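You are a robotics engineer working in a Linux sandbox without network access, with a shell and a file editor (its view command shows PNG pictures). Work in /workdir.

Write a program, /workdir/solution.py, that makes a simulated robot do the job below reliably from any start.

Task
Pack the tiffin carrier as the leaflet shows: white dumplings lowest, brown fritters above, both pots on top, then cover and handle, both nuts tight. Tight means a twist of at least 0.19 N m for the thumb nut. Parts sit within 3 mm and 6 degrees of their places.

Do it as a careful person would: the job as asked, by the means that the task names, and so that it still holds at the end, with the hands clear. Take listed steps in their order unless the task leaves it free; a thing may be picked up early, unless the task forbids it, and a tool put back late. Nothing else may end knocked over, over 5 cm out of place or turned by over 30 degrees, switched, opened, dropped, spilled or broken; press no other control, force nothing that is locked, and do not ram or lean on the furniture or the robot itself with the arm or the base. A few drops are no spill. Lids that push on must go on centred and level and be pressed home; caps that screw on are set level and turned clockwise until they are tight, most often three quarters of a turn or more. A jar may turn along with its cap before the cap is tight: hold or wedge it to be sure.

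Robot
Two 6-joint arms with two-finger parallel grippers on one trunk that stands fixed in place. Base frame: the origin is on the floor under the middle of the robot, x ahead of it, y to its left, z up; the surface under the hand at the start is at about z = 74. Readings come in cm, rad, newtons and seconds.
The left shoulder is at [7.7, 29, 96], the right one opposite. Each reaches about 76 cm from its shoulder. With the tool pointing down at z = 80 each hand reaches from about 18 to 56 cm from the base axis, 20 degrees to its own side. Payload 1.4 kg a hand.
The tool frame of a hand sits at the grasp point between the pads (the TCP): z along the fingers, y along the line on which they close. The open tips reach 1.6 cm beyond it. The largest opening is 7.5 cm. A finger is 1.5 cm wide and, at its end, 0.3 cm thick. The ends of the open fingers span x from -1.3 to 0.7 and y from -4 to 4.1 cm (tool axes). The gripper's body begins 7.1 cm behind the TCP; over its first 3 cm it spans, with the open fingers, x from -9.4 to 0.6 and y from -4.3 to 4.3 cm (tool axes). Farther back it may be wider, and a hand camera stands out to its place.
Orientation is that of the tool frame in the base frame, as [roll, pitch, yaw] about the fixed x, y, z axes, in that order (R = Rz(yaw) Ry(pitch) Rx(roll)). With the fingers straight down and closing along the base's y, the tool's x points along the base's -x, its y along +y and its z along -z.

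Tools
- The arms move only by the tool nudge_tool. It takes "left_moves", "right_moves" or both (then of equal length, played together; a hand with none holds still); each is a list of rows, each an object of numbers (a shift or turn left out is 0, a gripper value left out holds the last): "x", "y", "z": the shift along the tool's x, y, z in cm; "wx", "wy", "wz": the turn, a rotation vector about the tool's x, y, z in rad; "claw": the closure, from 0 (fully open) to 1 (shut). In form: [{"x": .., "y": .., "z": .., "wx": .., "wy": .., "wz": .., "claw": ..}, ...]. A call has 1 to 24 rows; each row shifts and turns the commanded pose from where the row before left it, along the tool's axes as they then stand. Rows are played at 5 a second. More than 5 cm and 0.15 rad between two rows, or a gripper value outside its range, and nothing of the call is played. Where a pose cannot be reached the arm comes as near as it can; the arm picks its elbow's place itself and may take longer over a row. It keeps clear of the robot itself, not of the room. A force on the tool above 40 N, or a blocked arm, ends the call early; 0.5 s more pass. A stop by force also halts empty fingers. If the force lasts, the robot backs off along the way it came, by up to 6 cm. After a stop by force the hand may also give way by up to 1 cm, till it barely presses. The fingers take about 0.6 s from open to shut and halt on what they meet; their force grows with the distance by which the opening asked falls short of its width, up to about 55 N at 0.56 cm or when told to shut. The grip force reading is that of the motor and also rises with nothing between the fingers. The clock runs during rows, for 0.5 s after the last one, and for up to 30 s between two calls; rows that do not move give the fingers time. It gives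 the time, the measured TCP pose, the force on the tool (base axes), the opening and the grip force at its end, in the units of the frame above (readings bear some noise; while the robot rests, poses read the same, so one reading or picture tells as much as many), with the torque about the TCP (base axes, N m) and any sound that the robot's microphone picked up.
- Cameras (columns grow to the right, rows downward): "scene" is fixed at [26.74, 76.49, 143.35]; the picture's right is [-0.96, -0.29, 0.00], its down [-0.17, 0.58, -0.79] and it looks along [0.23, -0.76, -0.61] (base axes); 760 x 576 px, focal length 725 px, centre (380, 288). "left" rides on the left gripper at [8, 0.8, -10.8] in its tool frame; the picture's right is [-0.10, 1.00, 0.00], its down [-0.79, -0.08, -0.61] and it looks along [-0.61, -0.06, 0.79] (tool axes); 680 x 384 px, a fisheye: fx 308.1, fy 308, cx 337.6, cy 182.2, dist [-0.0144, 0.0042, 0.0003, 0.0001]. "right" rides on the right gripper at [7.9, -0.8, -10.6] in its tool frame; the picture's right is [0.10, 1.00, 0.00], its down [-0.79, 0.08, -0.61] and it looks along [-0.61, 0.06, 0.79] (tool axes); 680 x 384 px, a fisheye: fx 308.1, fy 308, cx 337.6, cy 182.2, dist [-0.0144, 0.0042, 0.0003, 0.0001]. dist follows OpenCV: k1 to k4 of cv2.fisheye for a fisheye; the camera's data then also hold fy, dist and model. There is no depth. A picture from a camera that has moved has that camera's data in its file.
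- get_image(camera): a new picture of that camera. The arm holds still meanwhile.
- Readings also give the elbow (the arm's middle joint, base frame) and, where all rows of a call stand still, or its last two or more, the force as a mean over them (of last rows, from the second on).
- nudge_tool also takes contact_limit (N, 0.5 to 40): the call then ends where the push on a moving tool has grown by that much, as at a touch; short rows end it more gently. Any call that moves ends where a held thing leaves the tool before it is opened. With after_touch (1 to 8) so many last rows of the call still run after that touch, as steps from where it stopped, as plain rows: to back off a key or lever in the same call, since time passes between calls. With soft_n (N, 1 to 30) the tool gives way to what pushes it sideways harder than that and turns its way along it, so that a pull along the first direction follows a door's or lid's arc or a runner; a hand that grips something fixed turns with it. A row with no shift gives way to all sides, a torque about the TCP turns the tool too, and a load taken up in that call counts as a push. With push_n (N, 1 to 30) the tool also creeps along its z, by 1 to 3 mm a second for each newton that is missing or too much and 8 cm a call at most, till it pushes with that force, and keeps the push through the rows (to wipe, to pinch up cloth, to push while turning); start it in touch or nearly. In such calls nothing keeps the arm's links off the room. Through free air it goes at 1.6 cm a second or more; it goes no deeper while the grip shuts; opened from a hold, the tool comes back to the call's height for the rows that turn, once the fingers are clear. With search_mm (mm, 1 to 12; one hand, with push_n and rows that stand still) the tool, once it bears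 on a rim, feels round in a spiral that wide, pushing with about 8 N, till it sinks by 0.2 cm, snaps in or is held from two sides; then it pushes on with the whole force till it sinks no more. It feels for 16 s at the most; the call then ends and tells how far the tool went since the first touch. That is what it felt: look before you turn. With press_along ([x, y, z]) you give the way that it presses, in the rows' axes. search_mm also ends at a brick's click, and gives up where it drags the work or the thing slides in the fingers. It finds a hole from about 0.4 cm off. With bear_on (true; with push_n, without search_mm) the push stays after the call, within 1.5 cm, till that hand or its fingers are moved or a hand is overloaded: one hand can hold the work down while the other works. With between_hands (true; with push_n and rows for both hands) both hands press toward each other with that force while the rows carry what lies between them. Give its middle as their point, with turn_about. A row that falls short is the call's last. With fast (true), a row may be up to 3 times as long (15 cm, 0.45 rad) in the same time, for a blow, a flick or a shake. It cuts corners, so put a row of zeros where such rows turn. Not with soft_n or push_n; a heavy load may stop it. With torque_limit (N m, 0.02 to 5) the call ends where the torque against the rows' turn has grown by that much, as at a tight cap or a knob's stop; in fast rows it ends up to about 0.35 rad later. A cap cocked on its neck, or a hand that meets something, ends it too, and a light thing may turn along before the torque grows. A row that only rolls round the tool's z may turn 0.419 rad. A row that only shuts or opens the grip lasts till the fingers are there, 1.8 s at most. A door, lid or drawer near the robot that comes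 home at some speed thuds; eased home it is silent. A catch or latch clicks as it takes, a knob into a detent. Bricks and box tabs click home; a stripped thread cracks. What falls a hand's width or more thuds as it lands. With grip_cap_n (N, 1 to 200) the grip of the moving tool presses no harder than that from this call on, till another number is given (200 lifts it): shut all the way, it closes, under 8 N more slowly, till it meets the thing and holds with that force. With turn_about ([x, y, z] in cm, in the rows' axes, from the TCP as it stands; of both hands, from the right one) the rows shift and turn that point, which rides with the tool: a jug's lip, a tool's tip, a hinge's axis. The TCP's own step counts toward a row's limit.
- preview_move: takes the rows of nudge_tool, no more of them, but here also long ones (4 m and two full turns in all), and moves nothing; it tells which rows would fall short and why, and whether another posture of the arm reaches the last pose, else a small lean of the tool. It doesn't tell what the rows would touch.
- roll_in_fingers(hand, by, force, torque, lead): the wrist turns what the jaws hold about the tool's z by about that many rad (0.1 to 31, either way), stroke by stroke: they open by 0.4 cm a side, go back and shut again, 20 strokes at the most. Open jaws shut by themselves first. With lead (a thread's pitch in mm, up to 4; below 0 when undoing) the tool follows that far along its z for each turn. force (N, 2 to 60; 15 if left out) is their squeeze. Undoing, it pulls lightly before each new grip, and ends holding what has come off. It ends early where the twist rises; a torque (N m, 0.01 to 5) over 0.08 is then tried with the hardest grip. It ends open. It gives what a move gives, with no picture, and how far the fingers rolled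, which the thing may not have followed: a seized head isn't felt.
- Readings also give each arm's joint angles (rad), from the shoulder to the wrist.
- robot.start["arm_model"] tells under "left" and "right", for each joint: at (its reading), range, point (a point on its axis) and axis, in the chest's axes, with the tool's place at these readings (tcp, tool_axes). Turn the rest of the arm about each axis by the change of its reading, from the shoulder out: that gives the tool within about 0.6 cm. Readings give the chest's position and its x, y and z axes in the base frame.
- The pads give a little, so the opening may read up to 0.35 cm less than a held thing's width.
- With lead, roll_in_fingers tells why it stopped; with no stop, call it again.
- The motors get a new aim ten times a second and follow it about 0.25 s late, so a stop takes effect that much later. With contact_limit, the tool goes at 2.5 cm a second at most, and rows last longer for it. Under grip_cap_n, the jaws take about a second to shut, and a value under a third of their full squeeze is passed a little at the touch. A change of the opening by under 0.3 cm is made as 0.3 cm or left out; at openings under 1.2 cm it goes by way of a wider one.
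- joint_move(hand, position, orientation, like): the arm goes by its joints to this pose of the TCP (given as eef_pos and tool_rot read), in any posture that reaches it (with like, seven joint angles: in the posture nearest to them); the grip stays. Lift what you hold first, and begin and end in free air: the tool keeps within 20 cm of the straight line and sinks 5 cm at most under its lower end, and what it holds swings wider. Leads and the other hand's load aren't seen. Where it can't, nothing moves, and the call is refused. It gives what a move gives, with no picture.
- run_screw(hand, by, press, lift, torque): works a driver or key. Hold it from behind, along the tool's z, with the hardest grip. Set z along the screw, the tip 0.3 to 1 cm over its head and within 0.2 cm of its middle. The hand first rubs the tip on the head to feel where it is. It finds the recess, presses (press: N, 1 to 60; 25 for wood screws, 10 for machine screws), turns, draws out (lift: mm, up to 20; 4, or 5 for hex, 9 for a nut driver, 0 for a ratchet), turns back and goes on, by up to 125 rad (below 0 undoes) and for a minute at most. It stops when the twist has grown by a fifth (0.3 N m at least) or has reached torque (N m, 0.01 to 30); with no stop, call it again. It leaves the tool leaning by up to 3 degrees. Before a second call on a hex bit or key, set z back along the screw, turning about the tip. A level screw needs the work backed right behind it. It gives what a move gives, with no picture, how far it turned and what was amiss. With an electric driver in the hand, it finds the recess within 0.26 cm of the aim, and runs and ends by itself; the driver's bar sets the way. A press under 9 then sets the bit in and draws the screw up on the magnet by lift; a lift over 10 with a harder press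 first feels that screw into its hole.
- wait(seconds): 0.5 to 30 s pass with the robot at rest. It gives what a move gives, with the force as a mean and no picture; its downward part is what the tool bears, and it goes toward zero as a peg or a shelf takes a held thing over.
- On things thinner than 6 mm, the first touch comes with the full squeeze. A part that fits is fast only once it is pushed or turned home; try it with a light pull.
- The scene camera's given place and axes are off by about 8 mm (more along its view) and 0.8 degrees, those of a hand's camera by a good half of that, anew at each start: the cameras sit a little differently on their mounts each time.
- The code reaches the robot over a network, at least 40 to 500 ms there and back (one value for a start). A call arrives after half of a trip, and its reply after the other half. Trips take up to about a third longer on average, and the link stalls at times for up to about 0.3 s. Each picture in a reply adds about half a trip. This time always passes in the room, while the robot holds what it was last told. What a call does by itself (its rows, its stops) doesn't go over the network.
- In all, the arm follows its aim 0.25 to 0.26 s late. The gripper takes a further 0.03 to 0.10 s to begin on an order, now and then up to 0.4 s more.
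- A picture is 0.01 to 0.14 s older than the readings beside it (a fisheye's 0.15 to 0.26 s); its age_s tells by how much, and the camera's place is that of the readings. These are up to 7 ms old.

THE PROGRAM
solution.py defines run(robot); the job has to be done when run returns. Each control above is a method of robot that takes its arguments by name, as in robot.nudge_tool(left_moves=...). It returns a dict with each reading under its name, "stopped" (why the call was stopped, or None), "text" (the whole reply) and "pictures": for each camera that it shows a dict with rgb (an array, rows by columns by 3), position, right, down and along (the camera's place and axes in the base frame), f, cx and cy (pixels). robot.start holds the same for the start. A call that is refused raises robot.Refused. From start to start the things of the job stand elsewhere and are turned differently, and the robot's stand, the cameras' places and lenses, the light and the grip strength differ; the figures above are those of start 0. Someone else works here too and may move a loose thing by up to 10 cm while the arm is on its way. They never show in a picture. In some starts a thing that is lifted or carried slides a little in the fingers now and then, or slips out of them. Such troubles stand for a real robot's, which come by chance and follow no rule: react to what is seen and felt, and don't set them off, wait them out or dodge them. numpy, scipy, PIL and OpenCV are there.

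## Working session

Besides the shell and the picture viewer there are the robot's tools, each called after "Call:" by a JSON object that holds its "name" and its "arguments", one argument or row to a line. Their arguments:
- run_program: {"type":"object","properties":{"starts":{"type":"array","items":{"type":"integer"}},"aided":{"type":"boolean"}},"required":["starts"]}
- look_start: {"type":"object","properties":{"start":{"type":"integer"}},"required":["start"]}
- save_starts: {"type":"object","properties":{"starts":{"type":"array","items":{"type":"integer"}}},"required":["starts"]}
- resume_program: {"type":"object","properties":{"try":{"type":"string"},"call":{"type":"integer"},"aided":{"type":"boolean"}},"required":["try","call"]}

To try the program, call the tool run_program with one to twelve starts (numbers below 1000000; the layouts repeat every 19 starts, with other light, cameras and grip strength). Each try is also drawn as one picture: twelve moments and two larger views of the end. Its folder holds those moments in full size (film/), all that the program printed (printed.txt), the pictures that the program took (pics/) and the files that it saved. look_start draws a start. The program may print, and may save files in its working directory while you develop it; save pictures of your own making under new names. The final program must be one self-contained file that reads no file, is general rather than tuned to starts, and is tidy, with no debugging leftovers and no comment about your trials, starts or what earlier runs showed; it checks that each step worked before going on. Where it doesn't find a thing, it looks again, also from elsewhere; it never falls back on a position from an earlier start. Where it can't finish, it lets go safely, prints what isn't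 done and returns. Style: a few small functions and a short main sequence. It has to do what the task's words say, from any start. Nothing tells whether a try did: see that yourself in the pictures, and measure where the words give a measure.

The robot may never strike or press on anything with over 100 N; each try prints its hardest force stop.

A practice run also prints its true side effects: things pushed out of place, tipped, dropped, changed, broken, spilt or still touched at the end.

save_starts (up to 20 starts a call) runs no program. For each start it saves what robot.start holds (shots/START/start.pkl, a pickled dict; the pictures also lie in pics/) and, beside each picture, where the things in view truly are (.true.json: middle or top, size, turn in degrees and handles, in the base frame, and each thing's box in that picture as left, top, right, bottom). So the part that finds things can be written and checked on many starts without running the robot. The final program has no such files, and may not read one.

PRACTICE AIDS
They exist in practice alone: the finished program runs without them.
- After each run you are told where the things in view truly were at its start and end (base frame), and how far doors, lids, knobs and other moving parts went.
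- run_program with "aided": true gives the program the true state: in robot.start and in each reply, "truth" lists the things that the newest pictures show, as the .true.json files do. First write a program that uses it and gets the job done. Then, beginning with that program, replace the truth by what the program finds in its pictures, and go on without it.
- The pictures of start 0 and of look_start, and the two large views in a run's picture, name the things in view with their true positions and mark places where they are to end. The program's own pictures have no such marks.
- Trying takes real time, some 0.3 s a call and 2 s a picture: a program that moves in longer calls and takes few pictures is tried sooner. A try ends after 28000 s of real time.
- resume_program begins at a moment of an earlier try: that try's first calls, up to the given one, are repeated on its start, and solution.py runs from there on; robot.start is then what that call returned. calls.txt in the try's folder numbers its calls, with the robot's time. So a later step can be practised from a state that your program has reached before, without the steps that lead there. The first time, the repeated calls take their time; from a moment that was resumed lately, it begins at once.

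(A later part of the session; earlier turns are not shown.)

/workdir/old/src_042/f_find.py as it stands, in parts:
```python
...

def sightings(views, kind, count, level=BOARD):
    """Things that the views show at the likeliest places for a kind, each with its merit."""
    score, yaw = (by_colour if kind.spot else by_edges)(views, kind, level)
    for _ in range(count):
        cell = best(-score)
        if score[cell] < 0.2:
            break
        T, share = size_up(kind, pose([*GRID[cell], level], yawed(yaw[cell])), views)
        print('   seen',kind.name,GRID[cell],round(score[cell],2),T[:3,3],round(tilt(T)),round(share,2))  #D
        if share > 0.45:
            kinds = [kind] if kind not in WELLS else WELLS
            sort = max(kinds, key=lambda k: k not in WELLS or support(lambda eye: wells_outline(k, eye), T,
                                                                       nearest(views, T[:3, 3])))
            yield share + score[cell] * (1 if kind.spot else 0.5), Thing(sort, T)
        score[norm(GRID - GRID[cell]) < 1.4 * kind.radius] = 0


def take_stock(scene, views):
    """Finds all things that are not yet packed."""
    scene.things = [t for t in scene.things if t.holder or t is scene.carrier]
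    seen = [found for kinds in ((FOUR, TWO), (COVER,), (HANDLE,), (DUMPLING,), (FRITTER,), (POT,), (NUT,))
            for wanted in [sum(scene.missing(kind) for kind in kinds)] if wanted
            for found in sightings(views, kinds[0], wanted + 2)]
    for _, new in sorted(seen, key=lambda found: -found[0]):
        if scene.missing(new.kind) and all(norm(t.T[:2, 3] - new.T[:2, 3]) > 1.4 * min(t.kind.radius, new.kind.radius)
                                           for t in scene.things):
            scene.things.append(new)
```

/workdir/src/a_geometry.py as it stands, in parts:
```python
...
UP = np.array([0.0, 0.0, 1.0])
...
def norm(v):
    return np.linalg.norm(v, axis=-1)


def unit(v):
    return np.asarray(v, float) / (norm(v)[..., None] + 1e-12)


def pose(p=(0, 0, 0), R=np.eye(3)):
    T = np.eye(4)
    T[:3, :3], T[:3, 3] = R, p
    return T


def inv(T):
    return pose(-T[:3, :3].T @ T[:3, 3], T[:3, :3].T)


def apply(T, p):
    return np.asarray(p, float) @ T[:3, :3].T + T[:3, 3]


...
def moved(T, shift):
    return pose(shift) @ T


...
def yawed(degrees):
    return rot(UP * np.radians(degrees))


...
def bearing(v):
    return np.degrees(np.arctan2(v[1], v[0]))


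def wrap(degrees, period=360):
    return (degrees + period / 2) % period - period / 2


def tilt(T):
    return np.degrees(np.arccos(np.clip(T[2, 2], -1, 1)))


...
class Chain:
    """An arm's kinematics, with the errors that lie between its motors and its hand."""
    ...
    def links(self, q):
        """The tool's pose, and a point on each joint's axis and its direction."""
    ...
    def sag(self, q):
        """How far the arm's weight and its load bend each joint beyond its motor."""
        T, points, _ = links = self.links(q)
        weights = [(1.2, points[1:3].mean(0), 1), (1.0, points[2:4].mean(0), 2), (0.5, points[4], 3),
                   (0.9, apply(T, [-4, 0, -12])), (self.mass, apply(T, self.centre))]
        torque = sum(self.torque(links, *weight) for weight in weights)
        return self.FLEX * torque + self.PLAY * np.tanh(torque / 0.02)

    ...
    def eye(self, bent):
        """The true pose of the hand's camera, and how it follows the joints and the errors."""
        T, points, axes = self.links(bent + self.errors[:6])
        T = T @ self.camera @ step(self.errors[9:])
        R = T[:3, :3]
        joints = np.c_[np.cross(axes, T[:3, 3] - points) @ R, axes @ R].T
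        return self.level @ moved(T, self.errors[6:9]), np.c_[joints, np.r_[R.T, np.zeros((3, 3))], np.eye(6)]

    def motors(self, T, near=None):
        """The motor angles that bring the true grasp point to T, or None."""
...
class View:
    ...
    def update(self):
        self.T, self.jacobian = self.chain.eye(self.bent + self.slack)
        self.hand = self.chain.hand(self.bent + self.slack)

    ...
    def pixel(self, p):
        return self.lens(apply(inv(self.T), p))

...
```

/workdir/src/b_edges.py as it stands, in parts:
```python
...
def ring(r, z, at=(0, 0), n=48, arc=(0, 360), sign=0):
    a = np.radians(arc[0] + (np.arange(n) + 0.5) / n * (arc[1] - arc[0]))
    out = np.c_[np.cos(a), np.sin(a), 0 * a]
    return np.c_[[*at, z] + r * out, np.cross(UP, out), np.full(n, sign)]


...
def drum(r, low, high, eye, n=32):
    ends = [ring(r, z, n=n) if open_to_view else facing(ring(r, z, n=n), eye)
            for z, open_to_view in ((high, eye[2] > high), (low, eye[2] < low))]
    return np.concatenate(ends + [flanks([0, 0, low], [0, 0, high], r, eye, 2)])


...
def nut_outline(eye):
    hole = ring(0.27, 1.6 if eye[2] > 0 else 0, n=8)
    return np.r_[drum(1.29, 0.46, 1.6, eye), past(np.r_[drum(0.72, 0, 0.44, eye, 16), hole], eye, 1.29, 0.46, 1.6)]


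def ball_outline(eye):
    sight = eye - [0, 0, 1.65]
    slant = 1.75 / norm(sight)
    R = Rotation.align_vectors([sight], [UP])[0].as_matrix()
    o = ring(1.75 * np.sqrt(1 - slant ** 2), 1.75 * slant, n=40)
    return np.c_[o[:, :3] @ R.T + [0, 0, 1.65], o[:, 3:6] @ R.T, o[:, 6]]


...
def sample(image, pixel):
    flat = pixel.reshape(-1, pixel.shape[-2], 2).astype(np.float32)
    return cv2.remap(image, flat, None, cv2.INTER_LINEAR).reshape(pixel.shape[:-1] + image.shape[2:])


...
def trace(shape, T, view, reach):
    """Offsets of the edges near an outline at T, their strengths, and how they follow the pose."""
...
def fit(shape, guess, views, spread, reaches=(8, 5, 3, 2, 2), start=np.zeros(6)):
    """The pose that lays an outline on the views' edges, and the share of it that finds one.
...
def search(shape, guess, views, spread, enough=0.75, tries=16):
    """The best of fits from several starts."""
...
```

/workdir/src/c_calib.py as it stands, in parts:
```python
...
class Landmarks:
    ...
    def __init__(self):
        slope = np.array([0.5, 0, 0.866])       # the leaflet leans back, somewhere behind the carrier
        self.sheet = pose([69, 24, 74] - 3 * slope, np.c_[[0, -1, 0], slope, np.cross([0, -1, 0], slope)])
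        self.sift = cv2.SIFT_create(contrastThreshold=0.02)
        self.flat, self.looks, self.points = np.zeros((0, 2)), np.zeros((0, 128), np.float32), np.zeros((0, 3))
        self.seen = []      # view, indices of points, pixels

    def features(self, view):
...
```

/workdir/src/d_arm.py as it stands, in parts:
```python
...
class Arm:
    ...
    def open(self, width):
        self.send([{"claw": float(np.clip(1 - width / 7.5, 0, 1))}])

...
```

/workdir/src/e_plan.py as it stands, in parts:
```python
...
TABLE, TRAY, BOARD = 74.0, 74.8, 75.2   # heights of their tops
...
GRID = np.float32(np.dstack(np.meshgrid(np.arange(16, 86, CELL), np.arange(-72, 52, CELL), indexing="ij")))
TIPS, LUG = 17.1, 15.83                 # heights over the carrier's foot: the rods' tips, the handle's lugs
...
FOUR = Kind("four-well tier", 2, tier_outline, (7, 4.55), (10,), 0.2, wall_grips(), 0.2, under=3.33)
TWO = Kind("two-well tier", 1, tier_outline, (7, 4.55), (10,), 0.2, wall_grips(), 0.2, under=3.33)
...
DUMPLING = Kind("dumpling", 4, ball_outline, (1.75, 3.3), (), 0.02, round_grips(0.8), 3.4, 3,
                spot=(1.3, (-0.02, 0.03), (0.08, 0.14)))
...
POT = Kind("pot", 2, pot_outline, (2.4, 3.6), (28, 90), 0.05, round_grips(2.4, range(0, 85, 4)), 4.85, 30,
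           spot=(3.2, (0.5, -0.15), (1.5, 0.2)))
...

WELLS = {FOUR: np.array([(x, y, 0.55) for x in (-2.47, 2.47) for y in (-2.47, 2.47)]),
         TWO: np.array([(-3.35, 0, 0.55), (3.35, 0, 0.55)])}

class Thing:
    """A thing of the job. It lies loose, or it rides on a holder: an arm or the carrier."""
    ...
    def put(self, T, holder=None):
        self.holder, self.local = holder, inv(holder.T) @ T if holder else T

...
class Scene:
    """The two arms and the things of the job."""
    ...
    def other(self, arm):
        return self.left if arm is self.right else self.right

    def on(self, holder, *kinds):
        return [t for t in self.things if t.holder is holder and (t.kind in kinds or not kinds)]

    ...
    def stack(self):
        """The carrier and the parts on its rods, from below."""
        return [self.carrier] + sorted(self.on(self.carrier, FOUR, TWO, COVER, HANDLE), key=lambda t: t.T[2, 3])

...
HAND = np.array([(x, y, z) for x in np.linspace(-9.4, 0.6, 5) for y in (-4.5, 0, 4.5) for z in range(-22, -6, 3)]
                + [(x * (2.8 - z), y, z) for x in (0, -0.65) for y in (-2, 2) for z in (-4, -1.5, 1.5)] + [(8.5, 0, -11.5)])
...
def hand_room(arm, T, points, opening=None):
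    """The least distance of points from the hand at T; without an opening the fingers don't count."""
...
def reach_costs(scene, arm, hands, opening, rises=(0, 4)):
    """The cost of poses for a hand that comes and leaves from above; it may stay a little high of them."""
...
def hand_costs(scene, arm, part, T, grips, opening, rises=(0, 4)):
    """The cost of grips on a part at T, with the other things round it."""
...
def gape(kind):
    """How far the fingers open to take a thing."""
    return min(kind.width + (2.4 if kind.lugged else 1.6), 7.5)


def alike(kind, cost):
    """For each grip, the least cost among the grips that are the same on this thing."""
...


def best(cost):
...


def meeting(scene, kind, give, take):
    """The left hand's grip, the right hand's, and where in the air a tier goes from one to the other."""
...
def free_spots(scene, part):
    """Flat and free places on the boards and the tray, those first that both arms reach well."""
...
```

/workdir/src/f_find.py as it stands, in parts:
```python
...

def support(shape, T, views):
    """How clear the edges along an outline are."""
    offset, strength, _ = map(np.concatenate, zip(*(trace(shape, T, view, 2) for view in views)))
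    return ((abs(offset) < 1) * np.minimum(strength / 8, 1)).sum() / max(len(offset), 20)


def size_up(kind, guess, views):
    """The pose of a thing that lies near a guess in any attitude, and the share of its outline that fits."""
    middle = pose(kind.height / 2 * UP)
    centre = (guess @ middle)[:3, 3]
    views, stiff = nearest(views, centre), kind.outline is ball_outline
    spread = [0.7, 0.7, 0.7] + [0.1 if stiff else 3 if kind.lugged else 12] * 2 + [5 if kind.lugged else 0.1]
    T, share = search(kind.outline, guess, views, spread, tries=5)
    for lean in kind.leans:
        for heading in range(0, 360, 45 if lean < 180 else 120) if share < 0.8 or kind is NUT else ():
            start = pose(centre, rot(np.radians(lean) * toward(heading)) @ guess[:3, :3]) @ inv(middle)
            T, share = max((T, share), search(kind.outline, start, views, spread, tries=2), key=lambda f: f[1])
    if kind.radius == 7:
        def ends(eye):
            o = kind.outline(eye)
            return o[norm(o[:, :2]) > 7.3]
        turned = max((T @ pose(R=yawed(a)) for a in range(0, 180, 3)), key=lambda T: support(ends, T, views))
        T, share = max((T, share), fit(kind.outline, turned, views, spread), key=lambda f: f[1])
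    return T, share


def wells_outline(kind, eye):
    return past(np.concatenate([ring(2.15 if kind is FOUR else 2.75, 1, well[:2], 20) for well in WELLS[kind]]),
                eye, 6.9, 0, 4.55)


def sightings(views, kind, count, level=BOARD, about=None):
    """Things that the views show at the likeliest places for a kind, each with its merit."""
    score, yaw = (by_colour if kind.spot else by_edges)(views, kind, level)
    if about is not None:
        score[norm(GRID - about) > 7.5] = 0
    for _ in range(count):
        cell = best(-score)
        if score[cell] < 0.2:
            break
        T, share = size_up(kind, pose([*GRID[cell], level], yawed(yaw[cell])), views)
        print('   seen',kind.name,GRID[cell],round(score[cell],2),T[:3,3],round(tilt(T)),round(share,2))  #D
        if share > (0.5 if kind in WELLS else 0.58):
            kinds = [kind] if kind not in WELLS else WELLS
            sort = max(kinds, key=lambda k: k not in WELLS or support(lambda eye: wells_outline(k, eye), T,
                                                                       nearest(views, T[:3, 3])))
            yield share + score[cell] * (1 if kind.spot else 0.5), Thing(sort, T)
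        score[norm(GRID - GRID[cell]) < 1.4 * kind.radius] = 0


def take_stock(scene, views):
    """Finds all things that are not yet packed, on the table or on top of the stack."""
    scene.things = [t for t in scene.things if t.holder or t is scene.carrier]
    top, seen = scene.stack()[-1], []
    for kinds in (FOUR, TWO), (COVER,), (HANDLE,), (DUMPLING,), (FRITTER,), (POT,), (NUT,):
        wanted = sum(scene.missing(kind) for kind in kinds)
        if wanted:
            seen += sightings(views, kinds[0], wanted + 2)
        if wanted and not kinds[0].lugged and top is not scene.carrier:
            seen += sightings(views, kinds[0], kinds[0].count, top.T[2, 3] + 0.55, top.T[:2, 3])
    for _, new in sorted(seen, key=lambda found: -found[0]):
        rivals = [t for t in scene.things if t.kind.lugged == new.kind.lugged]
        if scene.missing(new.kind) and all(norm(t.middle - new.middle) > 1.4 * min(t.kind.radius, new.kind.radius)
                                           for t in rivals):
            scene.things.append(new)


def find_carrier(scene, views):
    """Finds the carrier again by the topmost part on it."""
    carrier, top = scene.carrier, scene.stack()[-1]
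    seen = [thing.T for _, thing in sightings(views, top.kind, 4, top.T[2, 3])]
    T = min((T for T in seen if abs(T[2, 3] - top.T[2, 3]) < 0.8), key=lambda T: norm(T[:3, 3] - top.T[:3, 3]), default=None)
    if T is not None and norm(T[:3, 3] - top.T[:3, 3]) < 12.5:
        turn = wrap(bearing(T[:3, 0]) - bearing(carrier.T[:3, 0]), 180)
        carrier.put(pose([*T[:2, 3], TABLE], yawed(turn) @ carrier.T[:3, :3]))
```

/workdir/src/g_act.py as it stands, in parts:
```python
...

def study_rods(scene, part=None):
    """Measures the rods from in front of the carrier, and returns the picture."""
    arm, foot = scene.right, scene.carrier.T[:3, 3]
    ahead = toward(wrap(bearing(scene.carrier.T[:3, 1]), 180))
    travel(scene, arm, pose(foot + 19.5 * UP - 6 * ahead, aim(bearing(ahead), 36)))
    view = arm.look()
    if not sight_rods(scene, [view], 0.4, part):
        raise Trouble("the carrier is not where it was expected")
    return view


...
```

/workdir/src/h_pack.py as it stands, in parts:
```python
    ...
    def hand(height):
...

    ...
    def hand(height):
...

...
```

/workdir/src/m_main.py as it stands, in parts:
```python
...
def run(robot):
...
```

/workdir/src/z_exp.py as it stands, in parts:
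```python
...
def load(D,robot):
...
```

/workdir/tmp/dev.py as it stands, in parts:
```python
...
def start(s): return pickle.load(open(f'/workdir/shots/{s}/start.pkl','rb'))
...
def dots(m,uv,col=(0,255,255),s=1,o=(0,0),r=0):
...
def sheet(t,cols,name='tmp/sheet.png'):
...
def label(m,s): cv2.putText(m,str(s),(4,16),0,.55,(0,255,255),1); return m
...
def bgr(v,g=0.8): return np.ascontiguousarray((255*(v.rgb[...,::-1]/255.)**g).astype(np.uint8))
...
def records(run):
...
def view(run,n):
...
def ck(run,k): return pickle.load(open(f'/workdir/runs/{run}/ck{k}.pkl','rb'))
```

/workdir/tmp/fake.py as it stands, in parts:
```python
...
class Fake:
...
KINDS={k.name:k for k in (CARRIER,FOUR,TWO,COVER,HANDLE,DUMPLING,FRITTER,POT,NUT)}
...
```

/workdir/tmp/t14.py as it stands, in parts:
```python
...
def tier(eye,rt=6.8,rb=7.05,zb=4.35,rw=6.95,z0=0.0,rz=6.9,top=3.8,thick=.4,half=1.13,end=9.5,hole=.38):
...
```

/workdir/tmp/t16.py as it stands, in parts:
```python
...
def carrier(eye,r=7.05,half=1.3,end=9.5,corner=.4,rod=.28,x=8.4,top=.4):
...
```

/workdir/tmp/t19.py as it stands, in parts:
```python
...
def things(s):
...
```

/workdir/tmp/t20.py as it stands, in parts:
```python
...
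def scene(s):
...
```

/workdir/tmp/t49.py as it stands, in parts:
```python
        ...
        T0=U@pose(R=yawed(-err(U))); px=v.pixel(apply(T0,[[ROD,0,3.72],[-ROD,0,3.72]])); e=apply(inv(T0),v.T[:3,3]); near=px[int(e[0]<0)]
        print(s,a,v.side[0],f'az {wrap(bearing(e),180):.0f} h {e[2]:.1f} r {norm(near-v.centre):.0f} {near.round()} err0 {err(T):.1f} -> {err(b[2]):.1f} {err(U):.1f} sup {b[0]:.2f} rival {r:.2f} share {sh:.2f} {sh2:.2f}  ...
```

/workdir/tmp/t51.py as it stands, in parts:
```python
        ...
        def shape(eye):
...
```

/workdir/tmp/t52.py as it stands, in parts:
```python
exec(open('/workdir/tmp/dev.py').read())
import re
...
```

```bash
cd /workdir; for s in 5 7 8 9 10 11 13 15 16 17; do echo -n "$s: "; awk '/thread|wiggle/{split($3,a,"/"); if($0~/wiggle/) printf "w"; else if($0~/settle/) printf "."; else printf "|"} /let_go/&&/open/{printf " "}' runs/043_start$s/trace.txt | cut -c1-200; echo; done; cat > tmp/t53.py <<'E'
exec(open('/workdir/tmp/fake.py').read().split("if __name__")[0])
def ck_scene(run,k):
    global SC
    D=ck(run,k); s=int(run.split('start')[1]); SC=sc=Scene(Fake(start(s%19)))
    for A,d in zip(sc.arms,D['arms']): A.chain.__dict__.update(d['chain']); A.q,A.aimed,A.swing=d['q'],d['aimed'],d['swing']
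    sc.floor,sc.leaflet=D['floor'],D['leaflet']; sc.things=[Thing(KINDS[n],T) for n,T,h in D['things']]
    for t,(n,T,h) in zip(sc.things,D['things']): t.holder=None if h is None else sc.things[h]
    sc.carrier=sc.things[0]; return sc
sc=ck_scene('043_start1',1); d=records('043_start1')[133]; L=sc.left; L.q=d['bent']-L.chain.sag(d['bent']); L.swing=L.q[0]
import re
pic=json.load(open(sorted(glob.glob('runs/043_start1/pics/*left.json'))[-1]))
part=[Thing(KINDS[k],T) for k,T in d['things'] if k.startswith('four') and T[2,3]>80][0]
p0=[t for t in sc.things if t.kind is FOUR]; p0=min(p0,key=lambda t:norm(t.middle-sc.right.chain.base))
gets=hand_costs(sc,L,p0,p0.T,FOUR.grips,gape(FOUR)); way=TIPS-FOUR.under+1-.8
c=hand_costs(sc,sc.right,p0,sc.carrier.T@pose(.8*UP),FOUR.grips,1.4,(0,way/2,way)); puts=alike(FOUR,np.where(FOUR.grips[...,2,2]<-.7,c,np.inf))
m=meeting(sc,FOUR,gets,puts); H=m[3]@m[2]; pre=moved(H@pose([0,0,-2]),4*UP)
print(L.T[:3,3],(m[3]@m[1])[:3,3],pre[:3,3],'room',hand_room(L,L.T,apply(pre,HAND),2),hand_room(L,L.T,apply(H,HAND),2),'wrists',apply(L.T,[-4,0,-18]),apply(pre,[-4,0,-18]))
print('links',L.chain.links(L.q)[1],sc.right.chain.links(sc.right.motors(pre))[1])
for s,n,m_ in ((5,133,140),(10,138,145),(9,587,594)):
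    R=records(f'043_start{s}'); m_=min(k for k in R if k>n); P=[]
    for k in (n,m_):
        c=Chain.__new__(Chain); c.__dict__.update(R[k]['chain']); P.append(c.links(R[k]['bent'])[1][3:])
    print(s,np.hstack(P))
sc=ck_scene('043_start10',5); print([(t.kind.name[:5],t.T[:3,3].round(1).tolist(),round(tilt(t.T)),round(bearing(t.T[:3,0]))) for t in sc.things if not t.holder])
p=sc.on(None,TWO)[0]; g=hand_costs(sc,sc.right,p,p.T,TWO.grips,gape(TWO)); print(g.min(0)); print(reach_costs(sc,sc.right,p.T@TWO.grips,2.6).min(0)); print(free_spots(sc,p))
E
python3 tmp/t53.py; grep 'bring two' runs/043_start10/out.txt | head -3
```

```text
5:        

7:      

8:     

9:                  

10:            

11:           

13:  

15:   

16:                  

17:   

[21.57  1.77 87.43] [21.24  1.3  87.21] [34.17 -3.57 92.64] room 3.940937042236328 3.7274303436279297 wrists [ 22.27   5.62 105.45] [ 31.96 -11.79 109.  ]
links [[  5.99  30.    91.9 ]
 [  7.11  28.34  95.99]
 [  9.17  25.28 122.13]
 [ 21.94   6.36 111.37]
 [ 25.23   1.49 105.37]
 [ 22.79   3.27 101.03]] [[  6.01 -30.    91.9 ]
 [  7.6  -28.79  95.99]
 [  9.6  -27.29 122.27]
 [ 28.82 -12.81 114.68]
 [ 34.82  -8.28 110.96]
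 [ 32.9   -7.94 106.04]]
5 [[ 32.98   9.34 111.09  25.74 -11.04 114.9 ]
 [ 38.1    5.42 105.72  31.14  -5.86 111.12]
 [ 36.57   7.29 101.    31.01  -7.62 106.12]]
10 [[ 34.99   7.95 110.6   22.13 -11.33 114.98]
 [ 39.99   4.15 105.03  26.85  -5.87 110.69]
 [ 37.58   5.11 100.42  24.59  -6.2  105.91]]
9 [[ 31.27   9.38 109.75  20.77  -9.53 116.3 ]
 [ 36.64   4.99 105.02  24.7   -4.1  111.24]
 [ 34.35   5.3  100.25  22.36  -5.14 106.6 ]]
[('carri', [60.8, -10.0, 74.0], 0, -88), ('pot', [58.1, 9.8, 75.0], 1, 0), ('pot', [66.4, 9.6, 75.0], 1, 0), ('nut', [42.8, 15.4, 75.2], 1, 0), ('nut', [47.5, 13.9, 75.2], 1, 0), ('cover', [42.4, -53.6, 74.9], 1, 88), ('two-w', [70.4, -47.8, 75.1], 9, 114), ('handl', [58.9, -32.3, 75.2], 0, 2)]
[ inf  inf  inf  inf  inf  inf  inf  inf 1.03 0.81 0.74 0.77  inf  inf  inf  inf  inf  inf  inf 1.03 0.77 0.69 0.7  0.76]
[ inf  inf  inf  inf  inf  inf  inf 0.59 0.25 0.09 0.02 0.    inf  inf  inf  inf  inf  inf  inf 0.56 0.23 0.08 0.02 0.01]
[array([44. , 27. , 75.2]), array([49. , 26. , 75.2]), array([55. , 23. , 75.2]), array([45. , 32. , 75.2]), array([50. , 31. , 75.2]), array([60. , 24. , 75.2]), array([56. , 28. , 75.2]), array([65. , 23. , 75.2]), array([55. , 33. , 75.2]), array([61. , 29. , 75.2])]
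  bring two-well tier [ 70.43 -47.8   75.12] left inf (np.int64(0), np.int64(0)) [array([inf, inf]), array([0.7, 0.4])] None
  bring two-well tier [ 70.46 -47.76  75.02] left inf (np.int64(0), np.int64(0)) [array([inf, inf]), array([0.7, 0.4])] None
  bring two-well tier [ 70.54 -47.81  74.96] left inf (np.int64(0), np.int64(0)) [array([inf, inf]), array([0.7, 0.4])] None
```

```bash
cd /workdir; cat > tmp/ed.py <<'E'
import sys
def sub(f,a,b):
    p='/workdir/src/'+f; s=open(p).read()
    assert s.count(a)==1,(f,s.count(a),a[:60]); open(p,'w').write(s.replace(a,b))
def func(f,name,new,indent=''):
    """replace a whole function"""
    p='/workdir/src/'+f; L=open(p).read().split('\n')
    i=[k for k,l in enumerate(L) if l.startswith(indent+'def '+name+'(')]; assert len(i)==1,(f,name,i); i=i[0]; j=i+1
    while j<len(L) and (not L[j].strip() or L[j].startswith(indent+' ')): j+=1
    while not L[j-1].strip(): j-=1
    if not new.strip():
        while j<len(L) and not L[j].strip(): j+=1
        L[i:j]=[]
    else: L[i:j]=new.strip('\n').split('\n')
    open(p,'w').write('\n'.join(L))
E
cat > tmp/e1.py <<'E'
exec(open('/workdir/tmp/ed.py').read())
func('b_edges.py','past','''
def in_sight(points, eye, r, low, high, hollow=False):
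    """Which points a cylinder round the z axis does not hide; one may look into a hollow one from above."""
    d = eye - points
    a, b, c = (d[:, :2] ** 2).sum(1), (points[:, :2] * d[:, :2]).sum(1), (points[:, :2] ** 2).sum(1) - r * r
    root = np.sqrt(np.maximum(b * b - a * c, 0))
    t = np.clip(np.array([-b - root, -b + root]) / a, 0, 1)
    z = (points[:, 2] + t * d[:, 2])[int(hollow):]
    return (t[0] == t[1]) | (z.max(0) < low) | (z.min(0) > high)


def past(outline, eye, *cylinder):
    return outline[in_sight(outline[:, :3], eye, *cylinder)]
''')
sub('b_edges.py','''    slant = 1.75 / norm(sight)''','''    slant = 1.77 / norm(sight)''')
sub('b_edges.py','''ring(1.75 * np.sqrt(1 - slant ** 2), 1.75 * slant, n=40)''','''ring(1.77 * np.sqrt(1 - slant ** 2), 1.77 * slant, n=40)''')
sub('b_edges.py','''    hole = ring(0.27, 1.6 if eye[2] > 0 else 0, n=8)
    return np.r_[drum(1.29, 0.46, 1.6, eye), past(np.r_[drum(0.72, 0, 0.44, eye, 16), hole], eye, 1.29, 0.46, 1.6)]''',
'''    hole = ring(0.27, 1.61 if eye[2] > 0 else 0, n=8)
    return np.r_[drum(1.29, 0.46, 1.6, eye), past(np.r_[drum(0.72, 0, 0.44, eye, 16), hole], eye, 1.29, 0.46, 1.6)]''')
open('/workdir/src/b_edges.py','a').write('''

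def support(shape, T, views):
    """How clear the edges along an outline are."""
    offset, strength, _ = map(np.concatenate, zip(*(trace(shape, T, view, 2) for view in views)))
    return ((abs(offset) < 1) * np.minimum(strength / 8, 1)).sum() / max(len(offset), 20)


def by_lugs(shape, T, views, span):
    """Turns a round part by up to so many degrees, to where its lugs fit best."""
    def ends(eye):
        o = shape(eye)
        return o[norm(o[:, :2]) > 7.3]

    turns = {a: fit(ends, T @ pose(R=yawed(a)), views, [0.04, 0.04, 0.04, 0.2, 0.2, 1], (5, 3, 2))[0]
             for a in range(-span, span + 1, 2)}
    turn = max(turns, key=lambda a: support(ends, turns[a], views) - 0.05 * abs(a) / span)
    return fit(shape, turns[turn], views, [0.1, 0.1, 0.1, 1, 1, 1], (3, 2, 2))
''')
func('f_find.py','support','')
sub('f_find.py','''    if kind.radius == 7:
        def ends(eye):
            o = kind.outline(eye)
            return o[norm(o[:, :2]) > 7.3]
        turned = max((T @ pose(R=yawed(a)) for a in range(0, 180, 3)), key=lambda T: support(ends, T, views))
        T, share = max((T, share), fit(kind.outline, turned, views, spread), key=lambda f: f[1])
    return T, share''','''    return by_lugs(kind.outline, T, views, 90) if kind.radius == 7 and share > 0.3 else (T, share)''')
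sub('f_find.py','''                eye, 6.9, 0, 4.55)''','''                eye, 6.9, 0, 4.55, True)''')
sub('e_plan.py','''(x, y, 0.55) for x''','''(x, y, 0.35) for x''')
sub('e_plan.py','''[(-3.35, 0, 0.55), (3.35, 0, 0.55)]''','''[(-3.35, 0, 0.35), (3.35, 0, 0.35)]''')
sub('f_find.py','''    top, seen = scene.stack()[-1], []
''','''    seen = []
''')
sub('f_find.py','''        if wanted and not kinds[0].lugged and top is not scene.carrier:
            seen += sightings(views, kinds[0], kinds[0].count, top.T[2, 3] + 0.55, top.T[:2, 3])
''','')
sub('f_find.py','''"""Finds all things that are not yet packed, on the table or on top of the stack."""''','''"""Finds all things that are not yet packed."""''')
sub('f_find.py','''level=BOARD, about=None):''','''level=BOARD):''')
sub('f_find.py','''    if about is not None:
        score[norm(GRID - about) > 7.5] = 0
''','')
sub('f_find.py','''def find_carrier(''','''def contents(tier, kind, views):
    """The things of a kind that lie in a tier."""
    spread, found, kept = [0.5, 0.5, 0.1] + [5 if kind is POT else 0.1] * 2 + [0.1], [], []
    for spot in np.dstack(np.mgrid[-4.8:5:1.2, -4.8:5:1.2]).reshape(-1, 2):
        def outline(eye):
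            o = kind.outline(eye)
            return o[in_sight(o[:, :3] + place, eye + place, 7, 0, 4.7, True)]

        place = np.r_[spot, WELLS[tier.kind][0, 2]]
        if norm(spot) < 7.3 - kind.radius:
            T = fit(outline, tier.T @ pose(place), views, spread, (10, 6, 3))[0]
            place[:2] = apply(inv(tier.T), T[:3, 3])[:2]
            T = fit(outline, tier.T @ pose(place), views, spread, (5, 3, 2, 2))[0]
            found.append((support(outline, T, views), Thing(kind, T)))
    for merit, thing in sorted(found, key=lambda f: -f[0]):
        if merit > MERIT and all(norm(thing.middle - other.middle) > 1.8 * kind.radius for other in kept):
            thing.merit = merit  #D
            kept.append(thing)
    return kept[:kind.count]


def find_carrier(''')
E
python3 tmp/e1.py; cat > tmp/t54.py <<'E'
exec(open('/workdir/tmp/dev.py').read())
MERIT=0.05
for s in (5,7,8,9,10,11,13,16):
    run=f'043_start{s}'; R=records(run)
    for a in sorted(R):
        d=R[a]
        if d['tag'] not in('nest','study_rods'): continue
        v=view(run,a); tr=[t for t in d['truth'] if 'well' in t['name'] and norm((t['centre']-v.hand[:3,3])[:2])<9]
        P=[t for t in v.things if t.kind in WELLS and norm((t.middle-v.hand[:3,3])[:2])<9 and t.T[2,3]<85]
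        if not tr or not P: continue
        tt=max(tr,key=lambda t:t['centre'][2]); p=max(P,key=lambda t:t.T[2,3])
        T,sh=search(tier_outline,p.T,[v],[.3,.3,.3,1,1,1],tries=6); p.put(T); e=apply(inv(T),v.T[:3,3])-[0,0,2]; el=np.degrees(np.arcsin(unit(e)[2]))
        if sh<.7 or el<38: continue
        yaw=bearing(T[:3,0])+wrap(tt['yaw']-bearing(T[:3,0]),180); TT=pose(np.array(tt['centre'])-[0,0,2.3],yawed(yaw))
        B=[(apply(inv(TT),t['centre']),t['name'][:4]) for t in d['truth'] if t['name'][:4] in('rice','unni') and norm(np.array(t['centre'])-tt['centre'])<6 and abs(t['centre'][2]-tt['centre'][2])<1]
        t0=time.time(); F=contents(p,DUMPLING,[v]); out=[]
        for f in F:
            l=apply(inv(T),f.middle); dd=min([norm((l-b)[:2]) for b,n in B],default=9); out.append(f'{f.merit:.2f}'+(f'({dd:.2f})' if dd<1 else 'X'))
        print(s,a,d['tag'][:4],f'el {el:.0f} d {norm(e):.0f}',len(B),B[0][1] if B else '',*out,f'{time.time()-t0:.1f}s')
E
python3 tmp/t54.py
```

```text
5 183 stud el 47 d 28 0  0.57X 0.52X 0.46X 0.44X 0.4s
5 213 nest el 50 d 15 1 rice 0.55(0.06) 0.55X 0.36X 0.18X 0.4s
5 249 nest el 59 d 18 2 rice 0.53X 0.41(0.72) 0.41(0.17) 0.32X 0.4s
5 317 stud el 47 d 28 4 rice 0.81(0.14) 0.70(0.20) 0.57(0.14) 0.53(0.18) 0.4s
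5 423 stud el 47 d 28 4 rice 0.75(0.15) 0.57(0.23) 0.54(0.18) 0.52(0.20) 0.4s
7 158 stud el 48 d 29 0  0.56X 0.49X 0.46X 0.38X 0.4s
7 190 nest el 69 d 22 1 rice 0.74X 0.71(0.08) 0.71X 0.60X 0.4s
7 295 nest el 64 d 20 4 rice 0.85(0.29) 0.67(0.14) 0.65(0.53) 0.32X 0.4s
8 189 stud el 48 d 27 0  0.61X 0.59X 0.38X 0.35X 0.4s
9 158 stud el 49 d 28 0  0.64X 0.55X 0.46X 0.43X 0.4s
9 189 nest el 38 d 15 1 rice 0.62(0.18) 0.37X 0.35X 0.19X 0.4s
9 478 stud el 49 d 28 4 rice 0.80(0.17) 0.67(0.04) 0.60(0.16) 0.42X 0.4s
9 563 stud el 48 d 29 4 rice 0.72(0.17) 0.60(0.10) 0.60(0.13) 0.43X 0.4s
9 636 stud el 41 d 25 0  0.69X 0.58X 0.45X 0.42X 0.4s
9 666 nest el 40 d 15 1 unni 0.71(0.14) 0.35X 0.27X 0.20X 0.4s
9 703 nest el 44 d 17 2 unni 0.74(0.18) 0.73(0.12) 0.36X 0.30X 0.4s
9 894 nest el 44 d 17 3 unni 0.92(0.09) 0.69(0.06) 0.65(0.08) 0.42X 0.4s
9 1016 stud el 40 d 25 4 unni 0.92(0.13) 0.89(0.02) 0.84(0.05) 0.80(0.03) 0.4s
9 1547 stud el 41 d 25 0  0.31X 0.27X 0.26X 0.25X 0.4s
10 190 stud el 48 d 28 0  0.60X 0.59X 0.54X 0.43X 0.4s
10 221 nest el 42 d 14 1 rice 0.60(0.03) 0.57X 0.33X 0.17X 0.4s
10 259 nest el 40 d 16 2 rice 0.71X 0.62(0.15) 0.61(0.31) 0.32X 0.4s
10 292 nest el 46 d 17 3 rice 0.75(0.11) 0.64(0.08) 0.61(0.05) 0.44X 0.4s
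10 387 stud el 47 d 28 4 rice 0.81(0.10) 0.79(0.14) 0.66(0.05) 0.63(0.08) 0.4s
10 458 stud el 40 d 24 0  0.63X 0.57X 0.43X 0.40X 0.3s
10 717 nest el 42 d 16 3 unni 0.80(0.04) 0.78(0.07) 0.71(0.19) 0.39X 0.4s
10 754 nest el 44 d 23 4 unni 0.97(0.04) 0.88(0.03) 0.84(0.04) 0.81(0.02) 0.4s
10 759 stud el 39 d 24 4 unni 0.96(0.13) 0.92(0.12) 0.80(0.11) 0.74(0.03) 0.4s
10 819 stud el 40 d 25 4 unni 0.99(0.11) 0.88(0.09) 0.80(0.12) 0.71(0.04) 0.4s
10 882 stud el 40 d 25 4 unni 0.98(0.11) 0.92(0.08) 0.82(0.12) 0.74(0.03) 0.4s
10 978 stud el 40 d 25 4 unni 0.99(0.12) 0.96(0.08) 0.80(0.10) 0.73(0.05) 0.4s
10 1040 stud el 40 d 25 4 unni 0.96(0.07) 0.91(0.11) 0.82(0.11) 0.69(0.03) 0.4s
10 1103 stud el 40 d 25 4 unni 0.98(0.12) 0.88(0.09) 0.82(0.12) 0.70(0.05) 0.4s
11 183 stud el 47 d 27 0  0.57X 0.57X 0.49X 0.42X 0.4s
11 251 nest el 39 d 16 2 rice 0.56(0.13) 0.54(0.23) 0.45X 0.41X 0.4s
11 326 stud el 47 d 28 4 rice 0.77(0.07) 0.71(0.17) 0.61(0.17) 0.56(0.19) 0.4s
11 403 stud el 40 d 24 0  0.65X 0.58X 0.43X 0.40X 0.4s
13 166 stud el 49 d 28 0  0.61X 0.56X 0.40X 0.37X 0.4s
16 485 stud el 49 d 28 0  0.65X 0.55X 0.45X 0.44X 0.4s
16 515 nest el 44 d 15 1 rice 0.67(0.15) 0.41X 0.37X 0.18X 0.4s
16 547 nest el 48 d 17 2 rice 0.79X 0.63(0.08) 0.58(0.09) 0.37X 0.4s
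16 670 nest el 48 d 17 3 rice 0.66(0.05) 0.50(0.15) 0.49(0.07) 0.48X 0.4s
16 713 nest el 41 d 19 4 rice 0.73(0.13) 0.66(0.10) 0.64(0.13) 0.36(0.40) 0.4s
16 721 stud el 47 d 28 4 rice 0.80(0.09) 0.68(0.12) 0.63(0.06) 0.62(0.12) 0.4s
16 835 stud el 47 d 28 4 rice 0.79(0.08) 0.72(0.07) 0.68(0.13) 0.67(0.12) 0.4s
16 940 stud el 48 d 28 4 rice 0.81(0.07) 0.67(0.10) 0.64(0.15) 0.64(0.08) 0.4s
16 1045 stud el 47 d 28 4 rice 0.81(0.08) 0.69(0.14) 0.67(0.12) 0.62(0.12) 0.4s
16 1151 stud el 47 d 28 4 rice 0.84(0.09) 0.75(0.15) 0.69(0.15) 0.68(0.08) 0.4s
16 1256 stud el 47 d 28 4 rice 0.73(0.08) 0.66(0.12) 0.64(0.14) 0.60(0.12) 0.4s
16 1359 stud el 48 d 28 4 rice 0.77(0.08) 0.66(0.11) 0.62(0.07) 0.61(0.14) 0.4s
16 1465 stud el 48 d 28 4 rice 0.81(0.09) 0.68(0.07) 0.64(0.12) 0.63(0.13) 0.4s
```

```bash
cd /workdir; cat > tmp/e2.py <<'E'
exec(open('/workdir/tmp/ed.py').read())
func('f_find.py','contents','''
def plainness(outline, T, views):
    """How free of edges the picture is inside an outline."""
    shares = []
    for view in views:
        o = apply(T, outline(apply(inv(T), view.T[:3, 3]))[:, :3])
        if len(o) < 10:
            return 0
        rim = view.pixel(o)
        inner = rim.mean(0) + np.linspace(0.2, 0.85, 8)[:, None, None] * (rim - rim.mean(0))
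        steps = [sample(view.tones, inner + e) + sample(view.tones, inner - e) - 2 * sample(view.tones, inner) for e in 2 * np.eye(2)]
        shares.append((np.maximum(*norm(np.array(steps))) < 3).mean())
    return np.mean(shares)


def contents(tier, kind, views):
    """The things of a kind that lie in a tier."""
    spread, found, kept = [0.5, 0.5, 0.1] + [5 if kind is POT else 0.1] * 2 + [0.1], [], []
    for spot in np.dstack(np.mgrid[-4.8:5:1.2, -4.8:5:1.2]).reshape(-1, 2):
        def outline(eye):
            o = kind.outline(eye)
            return o[in_sight(o[:, :3] + place, eye + place, 7, 0, 4.7, True)]

        place = np.r_[spot, WELLS[tier.kind][0, 2]]
        if norm(spot) < 7.3 - kind.radius:
            T = fit(outline, tier.T @ pose(place), views, spread, (10, 6, 3))[0]
            place[:2] = apply(inv(tier.T), T[:3, 3])[:2]
            T = fit(outline, tier.T @ pose(place), views, spread, (5, 3, 2, 2))[0]
            found.append((support(outline, T, views) * plainness(outline, T, views) ** 2, Thing(kind, T)))
            found[-1][1].plain = plainness(outline, T, views)  #D
    for merit, thing in sorted(found, key=lambda f: -f[0]):
        if merit > MERIT and all(norm(thing.middle - other.middle) > 1.8 * kind.radius for other in kept):
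            thing.merit = merit  #D
            kept.append(thing)
    return kept[:kind.count]
''')
E
python3 tmp/e2.py; sed -i "s/out.append(f'{f.merit:.2f}'/out.append(f'{f.merit:.2f}\/{f.plain:.2f}'/; s/if sh<.7 or el<38: continue/if sh<.7 or el<38 or (s==16 and a>900) or (s==10 and a>830): continue/" tmp/t54.py; python3 tmp/t54.py
```

```text
5 183 stud el 47 d 28 0  0.23/0.64X 0.21/0.68X 0.18/0.82X 0.18/0.59X 0.4s
5 213 nest el 50 d 15 1 rice 0.52/0.97(0.06) 0.49/0.95X 0.27/0.86X 0.12/0.84X 0.4s
5 249 nest el 59 d 18 2 rice 0.45/0.93X 0.36/0.94(0.17) 0.32/0.89(0.72) 0.27/0.92X 0.4s
5 317 stud el 47 d 28 4 rice 0.33/0.64(0.14) 0.24/0.68(0.18) 0.24/0.59(0.20) 0.19/0.58(0.17) 0.4s
5 423 stud el 47 d 28 4 rice 0.38/0.71(0.15) 0.27/0.72(0.14) 0.25/0.68(0.18) 0.25/0.66(0.23) 0.4s
7 158 stud el 48 d 29 0  0.17/0.65X 0.17/0.59X 0.16/0.67X 0.16/0.78X 0.4s
7 190 nest el 69 d 22 1 rice 0.54/0.86X 0.51/0.85X 0.44/0.79(0.08) 0.35/0.76X 0.4s
7 295 nest el 64 d 20 4 rice 0.49/0.76(0.29) 0.49/0.85(0.14) 0.40/0.78(0.53) 0.24/0.87X 0.4s
8 189 stud el 48 d 27 0  0.25/0.79X 0.24/0.91X 0.22/0.67X 0.20/0.57X 0.4s
9 158 stud el 49 d 28 0  0.27/0.65X 0.25/0.68X 0.20/0.71X 0.19/0.67X 0.4s
9 189 nest el 38 d 15 1 rice 0.57/0.96(0.18) 0.31/0.94X 0.24/0.88X 0.13/0.84X 0.4s
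9 478 stud el 49 d 28 4 rice 0.44/0.74(0.17) 0.43/0.80(0.05) 0.35/0.76(0.16) 0.18/0.68X 0.4s
9 563 stud el 48 d 29 4 rice 0.38/0.73(0.17) 0.36/0.77(0.10) 0.35/0.76(0.13) 0.15/0.68X 0.4s
9 636 stud el 41 d 25 0  0.29/0.71X 0.26/0.66X 0.14/0.57X 0.12/0.55X 0.4s
9 666 nest el 40 d 15 1 unni 0.42/0.77(0.14) 0.23/0.81X 0.22/0.95X 0.12/0.78X 0.4s
9 703 nest el 44 d 17 2 unni 0.47/0.79(0.16) 0.35/0.69(0.12) 0.28/0.88X 0.21/0.92X 0.4s
9 894 nest el 44 d 17 3 unni 0.59/0.80(0.09) 0.34/0.70(0.06) 0.31/0.70(0.07) 0.22/0.82X 0.4s
9 1016 stud el 40 d 25 4 unni 0.32/0.60(0.02) 0.28/0.57(0.05) 0.16/0.66X 0.16/0.42(0.14) 0.4s
9 1547 stud el 41 d 25 0  0.24/0.97X 0.20/1.00X 0.18/0.96X 0.18/0.98X 0.4s
10 190 stud el 48 d 28 0  0.22/0.61X 0.22/0.67X 0.21/0.70X 0.19/0.85X 0.4s
10 221 nest el 42 d 14 1 rice 0.59/0.99(0.03) 0.52/0.95X 0.22/0.98X 0.13/0.88X 0.4s
10 259 nest el 40 d 16 2 rice 0.61/0.99(0.15) 0.58/0.97(0.31) 0.51/0.84X 0.17/0.81X 0.4s
10 292 nest el 46 d 17 3 rice 0.62/0.91(0.11) 0.62/0.98(0.08) 0.61/1.00(0.05) 0.25/0.75X 0.4s
10 387 stud el 47 d 28 4 rice 0.40/0.71(0.14) 0.39/0.79(0.09) 0.38/0.69(0.10) 0.37/0.74(0.05) 0.4s
10 458 stud el 40 d 24 0  0.28/0.67X 0.26/0.67X 0.17/0.77X 0.17/0.73X 0.4s
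10 717 nest el 42 d 16 3 unni 0.49/0.83(0.19) 0.46/0.76(0.04) 0.44/0.75(0.07) 0.28/0.85X 0.4s
10 754 nest el 44 d 23 4 unni 0.43/0.72(0.04) 0.39/0.67(0.03) 0.38/0.68(0.03) 0.31/0.62(0.02) 0.4s
10 759 stud el 39 d 24 4 unni 0.32/0.57(0.12) 0.21/0.51(0.11) 0.20/0.47(0.12) 0.17/0.48(0.03) 0.4s
10 819 stud el 40 d 25 4 unni 0.29/0.55(0.10) 0.19/0.52(0.04) 0.19/0.49(0.12) 0.18/0.45(0.09) 0.4s
11 183 stud el 47 d 27 0  0.21/0.63X 0.17/0.54X 0.15/0.71X 0.15/0.59X 0.4s
11 251 nest el 39 d 16 2 rice 0.39/0.84(0.13) 0.37/0.83(0.23) 0.31/0.87X 0.26/0.76X 0.4s
11 326 stud el 47 d 28 4 rice 0.36/0.76(0.17) 0.35/0.68(0.07) 0.28/0.62(0.17) 0.24/0.66(0.19) 0.4s
11 403 stud el 40 d 24 0  0.32/0.70X 0.25/0.65X 0.12/0.62X 0.09/0.45X 0.4s
13 166 stud el 49 d 28 0  0.26/0.83X 0.25/0.67X 0.25/0.92X 0.24/0.67X 0.4s
16 485 stud el 49 d 28 0  0.23/0.59X 0.21/0.68X 0.19/0.66X 0.17/0.55X 0.4s
16 515 nest el 44 d 15 1 rice 0.43/0.81(0.15) 0.37/0.95X 0.27/0.92X 0.08/0.72X 0.4s
16 547 nest el 48 d 17 2 rice 0.57/0.85X 0.42/0.81(0.08) 0.37/0.79(0.09) 0.16/0.79X 0.4s
16 670 nest el 48 d 17 3 rice 0.42/0.80(0.05) 0.34/0.82(0.15) 0.31/0.80(0.07) 0.20/0.87X 0.4s
16 713 nest el 41 d 19 4 rice 0.63/0.98(0.10) 0.61/0.92(0.13) 0.47/0.86(0.13) 0.32/0.95(0.40) 0.4s
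16 721 stud el 47 d 28 4 rice 0.35/0.66(0.09) 0.26/0.61(0.12) 0.22/0.59(0.04) 0.18/0.53(0.12) 0.4s
16 835 stud el 47 d 28 4 rice 0.36/0.67(0.08) 0.30/0.67(0.13) 0.21/0.54(0.07) 0.18/0.51(0.12) 0.4s
```

```bash
cd /workdir; cat > tmp/t55.py <<'E'
exec(open('/workdir/tmp/dev.py').read())
MERIT=0.05; tiles=[]
for s,a in ((5,213),(7,190),(16,547),(10,259),(9,478),(8,189),(5,317),(16,713),(9,636)):
    v=view(f'043_start{s}',a); P=[t for t in v.things if t.kind in WELLS and norm((t.middle-v.hand[:3,3])[:2])<9 and t.T[2,3]<85]; p=max(P,key=lambda t:t.T[2,3])
    T,sh=search(tier_outline,p.T,[v],[.3,.3,.3,1,1,1],tries=6); p.put(T); F=contents(p,DUMPLING,[v])
    c=v.pixel(p.middle); w=int(2600/norm(v.T[:3,3]-p.middle)); m=cv2.getRectSubPix(bgr(v),(2*w,int(1.5*w)),tuple(c)); k=440/(2*w); m=cv2.resize(m,None,fx=k,fy=k,interpolation=cv2.INTER_CUBIC)
    for f in F: dots(m,v.pixel(apply(f.T,ball_outline(apply(inv(f.T),v.T[:3,3]))[::2,:3])),s=k,o=c-[w-.5,.75*w-.5],r=1)
    tiles.append(label(np.ascontiguousarray(m[::-1,::-1]),f'{s} {a}'))
sheet(tiles,3)
E
python3 tmp/t55.py
```

```text
(no output)
```

View /workdir/tmp/sheet.png

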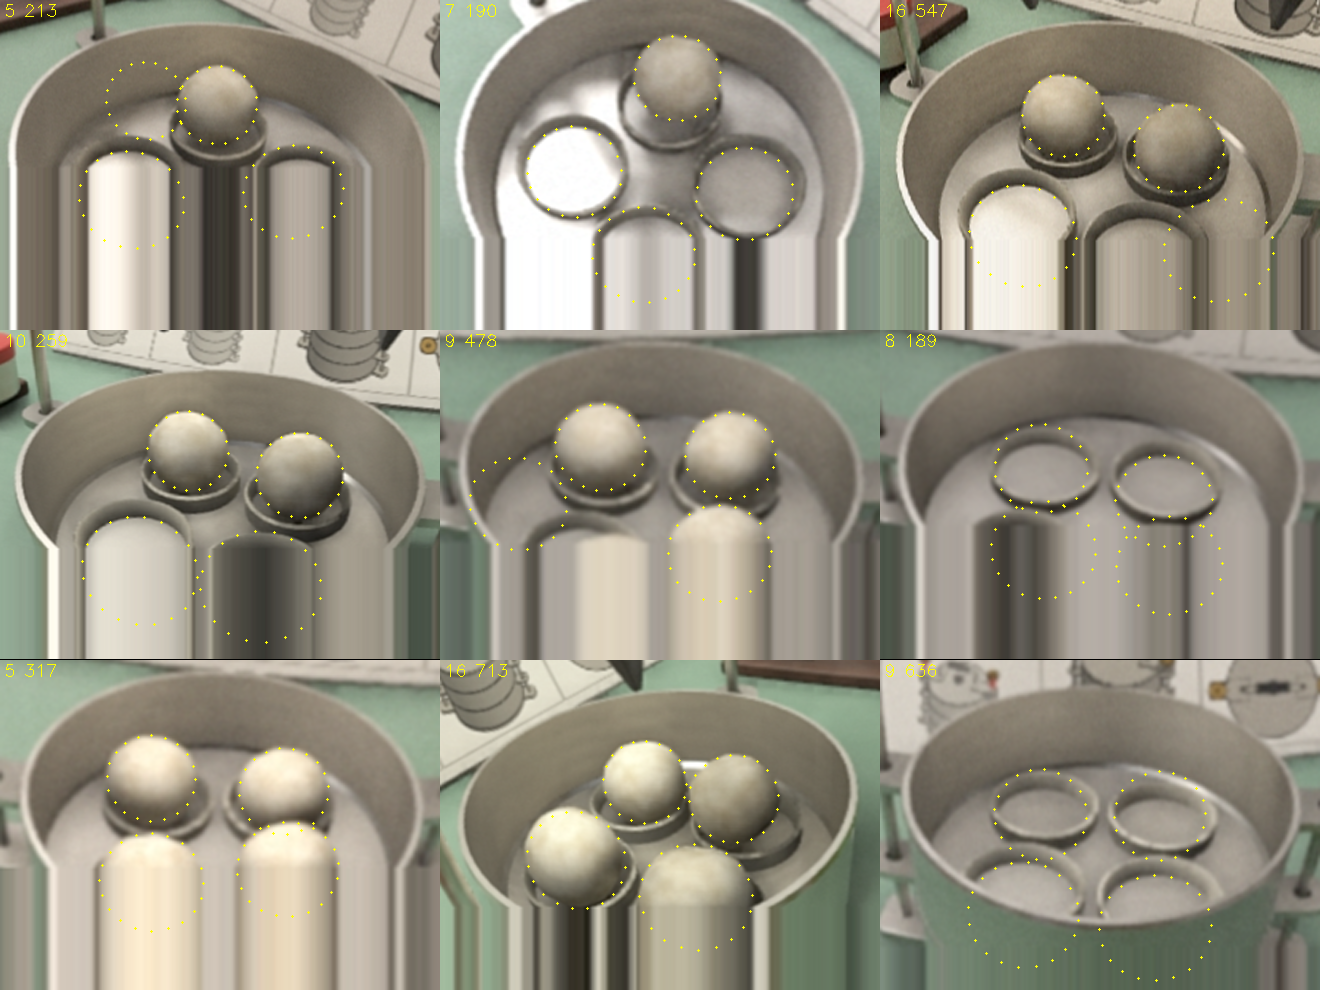

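```bash
cd /workdir; cat > tmp/t56.py <<'E'
exec(open('/workdir/tmp/dev.py').read())
out={}
for s in (5,7,8,9,10,11,13,16):
    run=f'043_start{s}'; R=records(run)
    for a in sorted(R):
        d=R[a]
        if d['tag'] not in('nest','study_rods','gaze') or (s==16 and a>900) or (s==10 and a>830): continue
        v=view(run,a); tr=[t for t in d['truth'] if 'well' in t['name'] and norm((t['centre']-v.hand[:3,3])[:2])<9]
        P=[t for t in v.things if t.kind in WELLS and norm((t.middle-v.hand[:3,3])[:2])<9 and t.T[2,3]<85]
        if not tr or not P: continue
        tt=max(tr,key=lambda t:t['centre'][2]); p=max(P,key=lambda t:t.T[2,3])
        if p.kind is TWO: continue
        T,sh=search(tier_outline,p.T,[v],[.3,.3,.3,1,1,1],tries=6); e=apply(inv(T),v.T[:3,3])-[0,0,2]; el=np.degrees(np.arcsin(unit(e)[2]))
        if sh<.7 or el<38: continue
        yaw=bearing(T[:3,0])+wrap(tt['yaw']-bearing(T[:3,0]),180); TT=pose(np.array(tt['centre'])-[0,0,2.3],yawed(yaw))
        B=[apply(inv(TT),t['centre']) for t in d['truth'] if t['name'][:4] in('rice','unni') and norm(np.array(t['centre'])-tt['centre'])<6 and abs(t['centre'][2]-tt['centre'][2])<1]
        for w in WELLS[FOUR]:
            full=any(norm((b-w)[:2])<1 for b in B)
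            for r,z in ((2.15,1),(2.0,1),(1.9,1),(1.95,.35),(1.85,.35)):
                def arc(eye):
                    h=bearing(w-eye); return ring(r,z,w[:2],20,(h-45,h+45))
                if len(trace(arc,T,v,2)[0])<20: continue
                U=fit(arc,T,[v],[.08,.08,.05,.01,.01,.01],(3,2))[0]
                out.setdefault((r,z,full),[]).append(support(arc,U,[v]))
for k in sorted(out): print(k,len(out[k]),np.percentile(out[k],[0,5,25,50,75,95,100]))
E
python3 tmp/t56.py
```

```text
(1.85, 0.35, False) 48 [0.03 0.08 0.85 0.96 1.   1.   1.  ]
(1.85, 0.35, True) 66 [0.01 0.03 0.07 0.11 0.17 0.23 0.29]
(1.9, 1, False) 60 [0.05 0.06 0.24 0.34 0.43 0.54 1.  ]
(1.9, 1, True) 72 [0.02 0.04 0.07 0.1  0.12 0.19 0.26]
(1.95, 0.35, False) 49 [0.05 0.08 0.84 0.95 1.   1.   1.  ]
(1.95, 0.35, True) 66 [0.02 0.03 0.07 0.1  0.13 0.19 0.31]
(2.0, 1, False) 61 [0.02 0.07 0.23 0.38 0.46 0.85 1.  ]
(2.0, 1, True) 72 [0.01 0.04 0.06 0.09 0.13 0.17 0.19]
(2.15, 1, False) 65 [0.04 0.15 0.37 0.48 0.72 0.84 0.99]
(2.15, 1, True) 73 [0.02 0.04 0.06 0.09 0.11 0.2  0.24]
```

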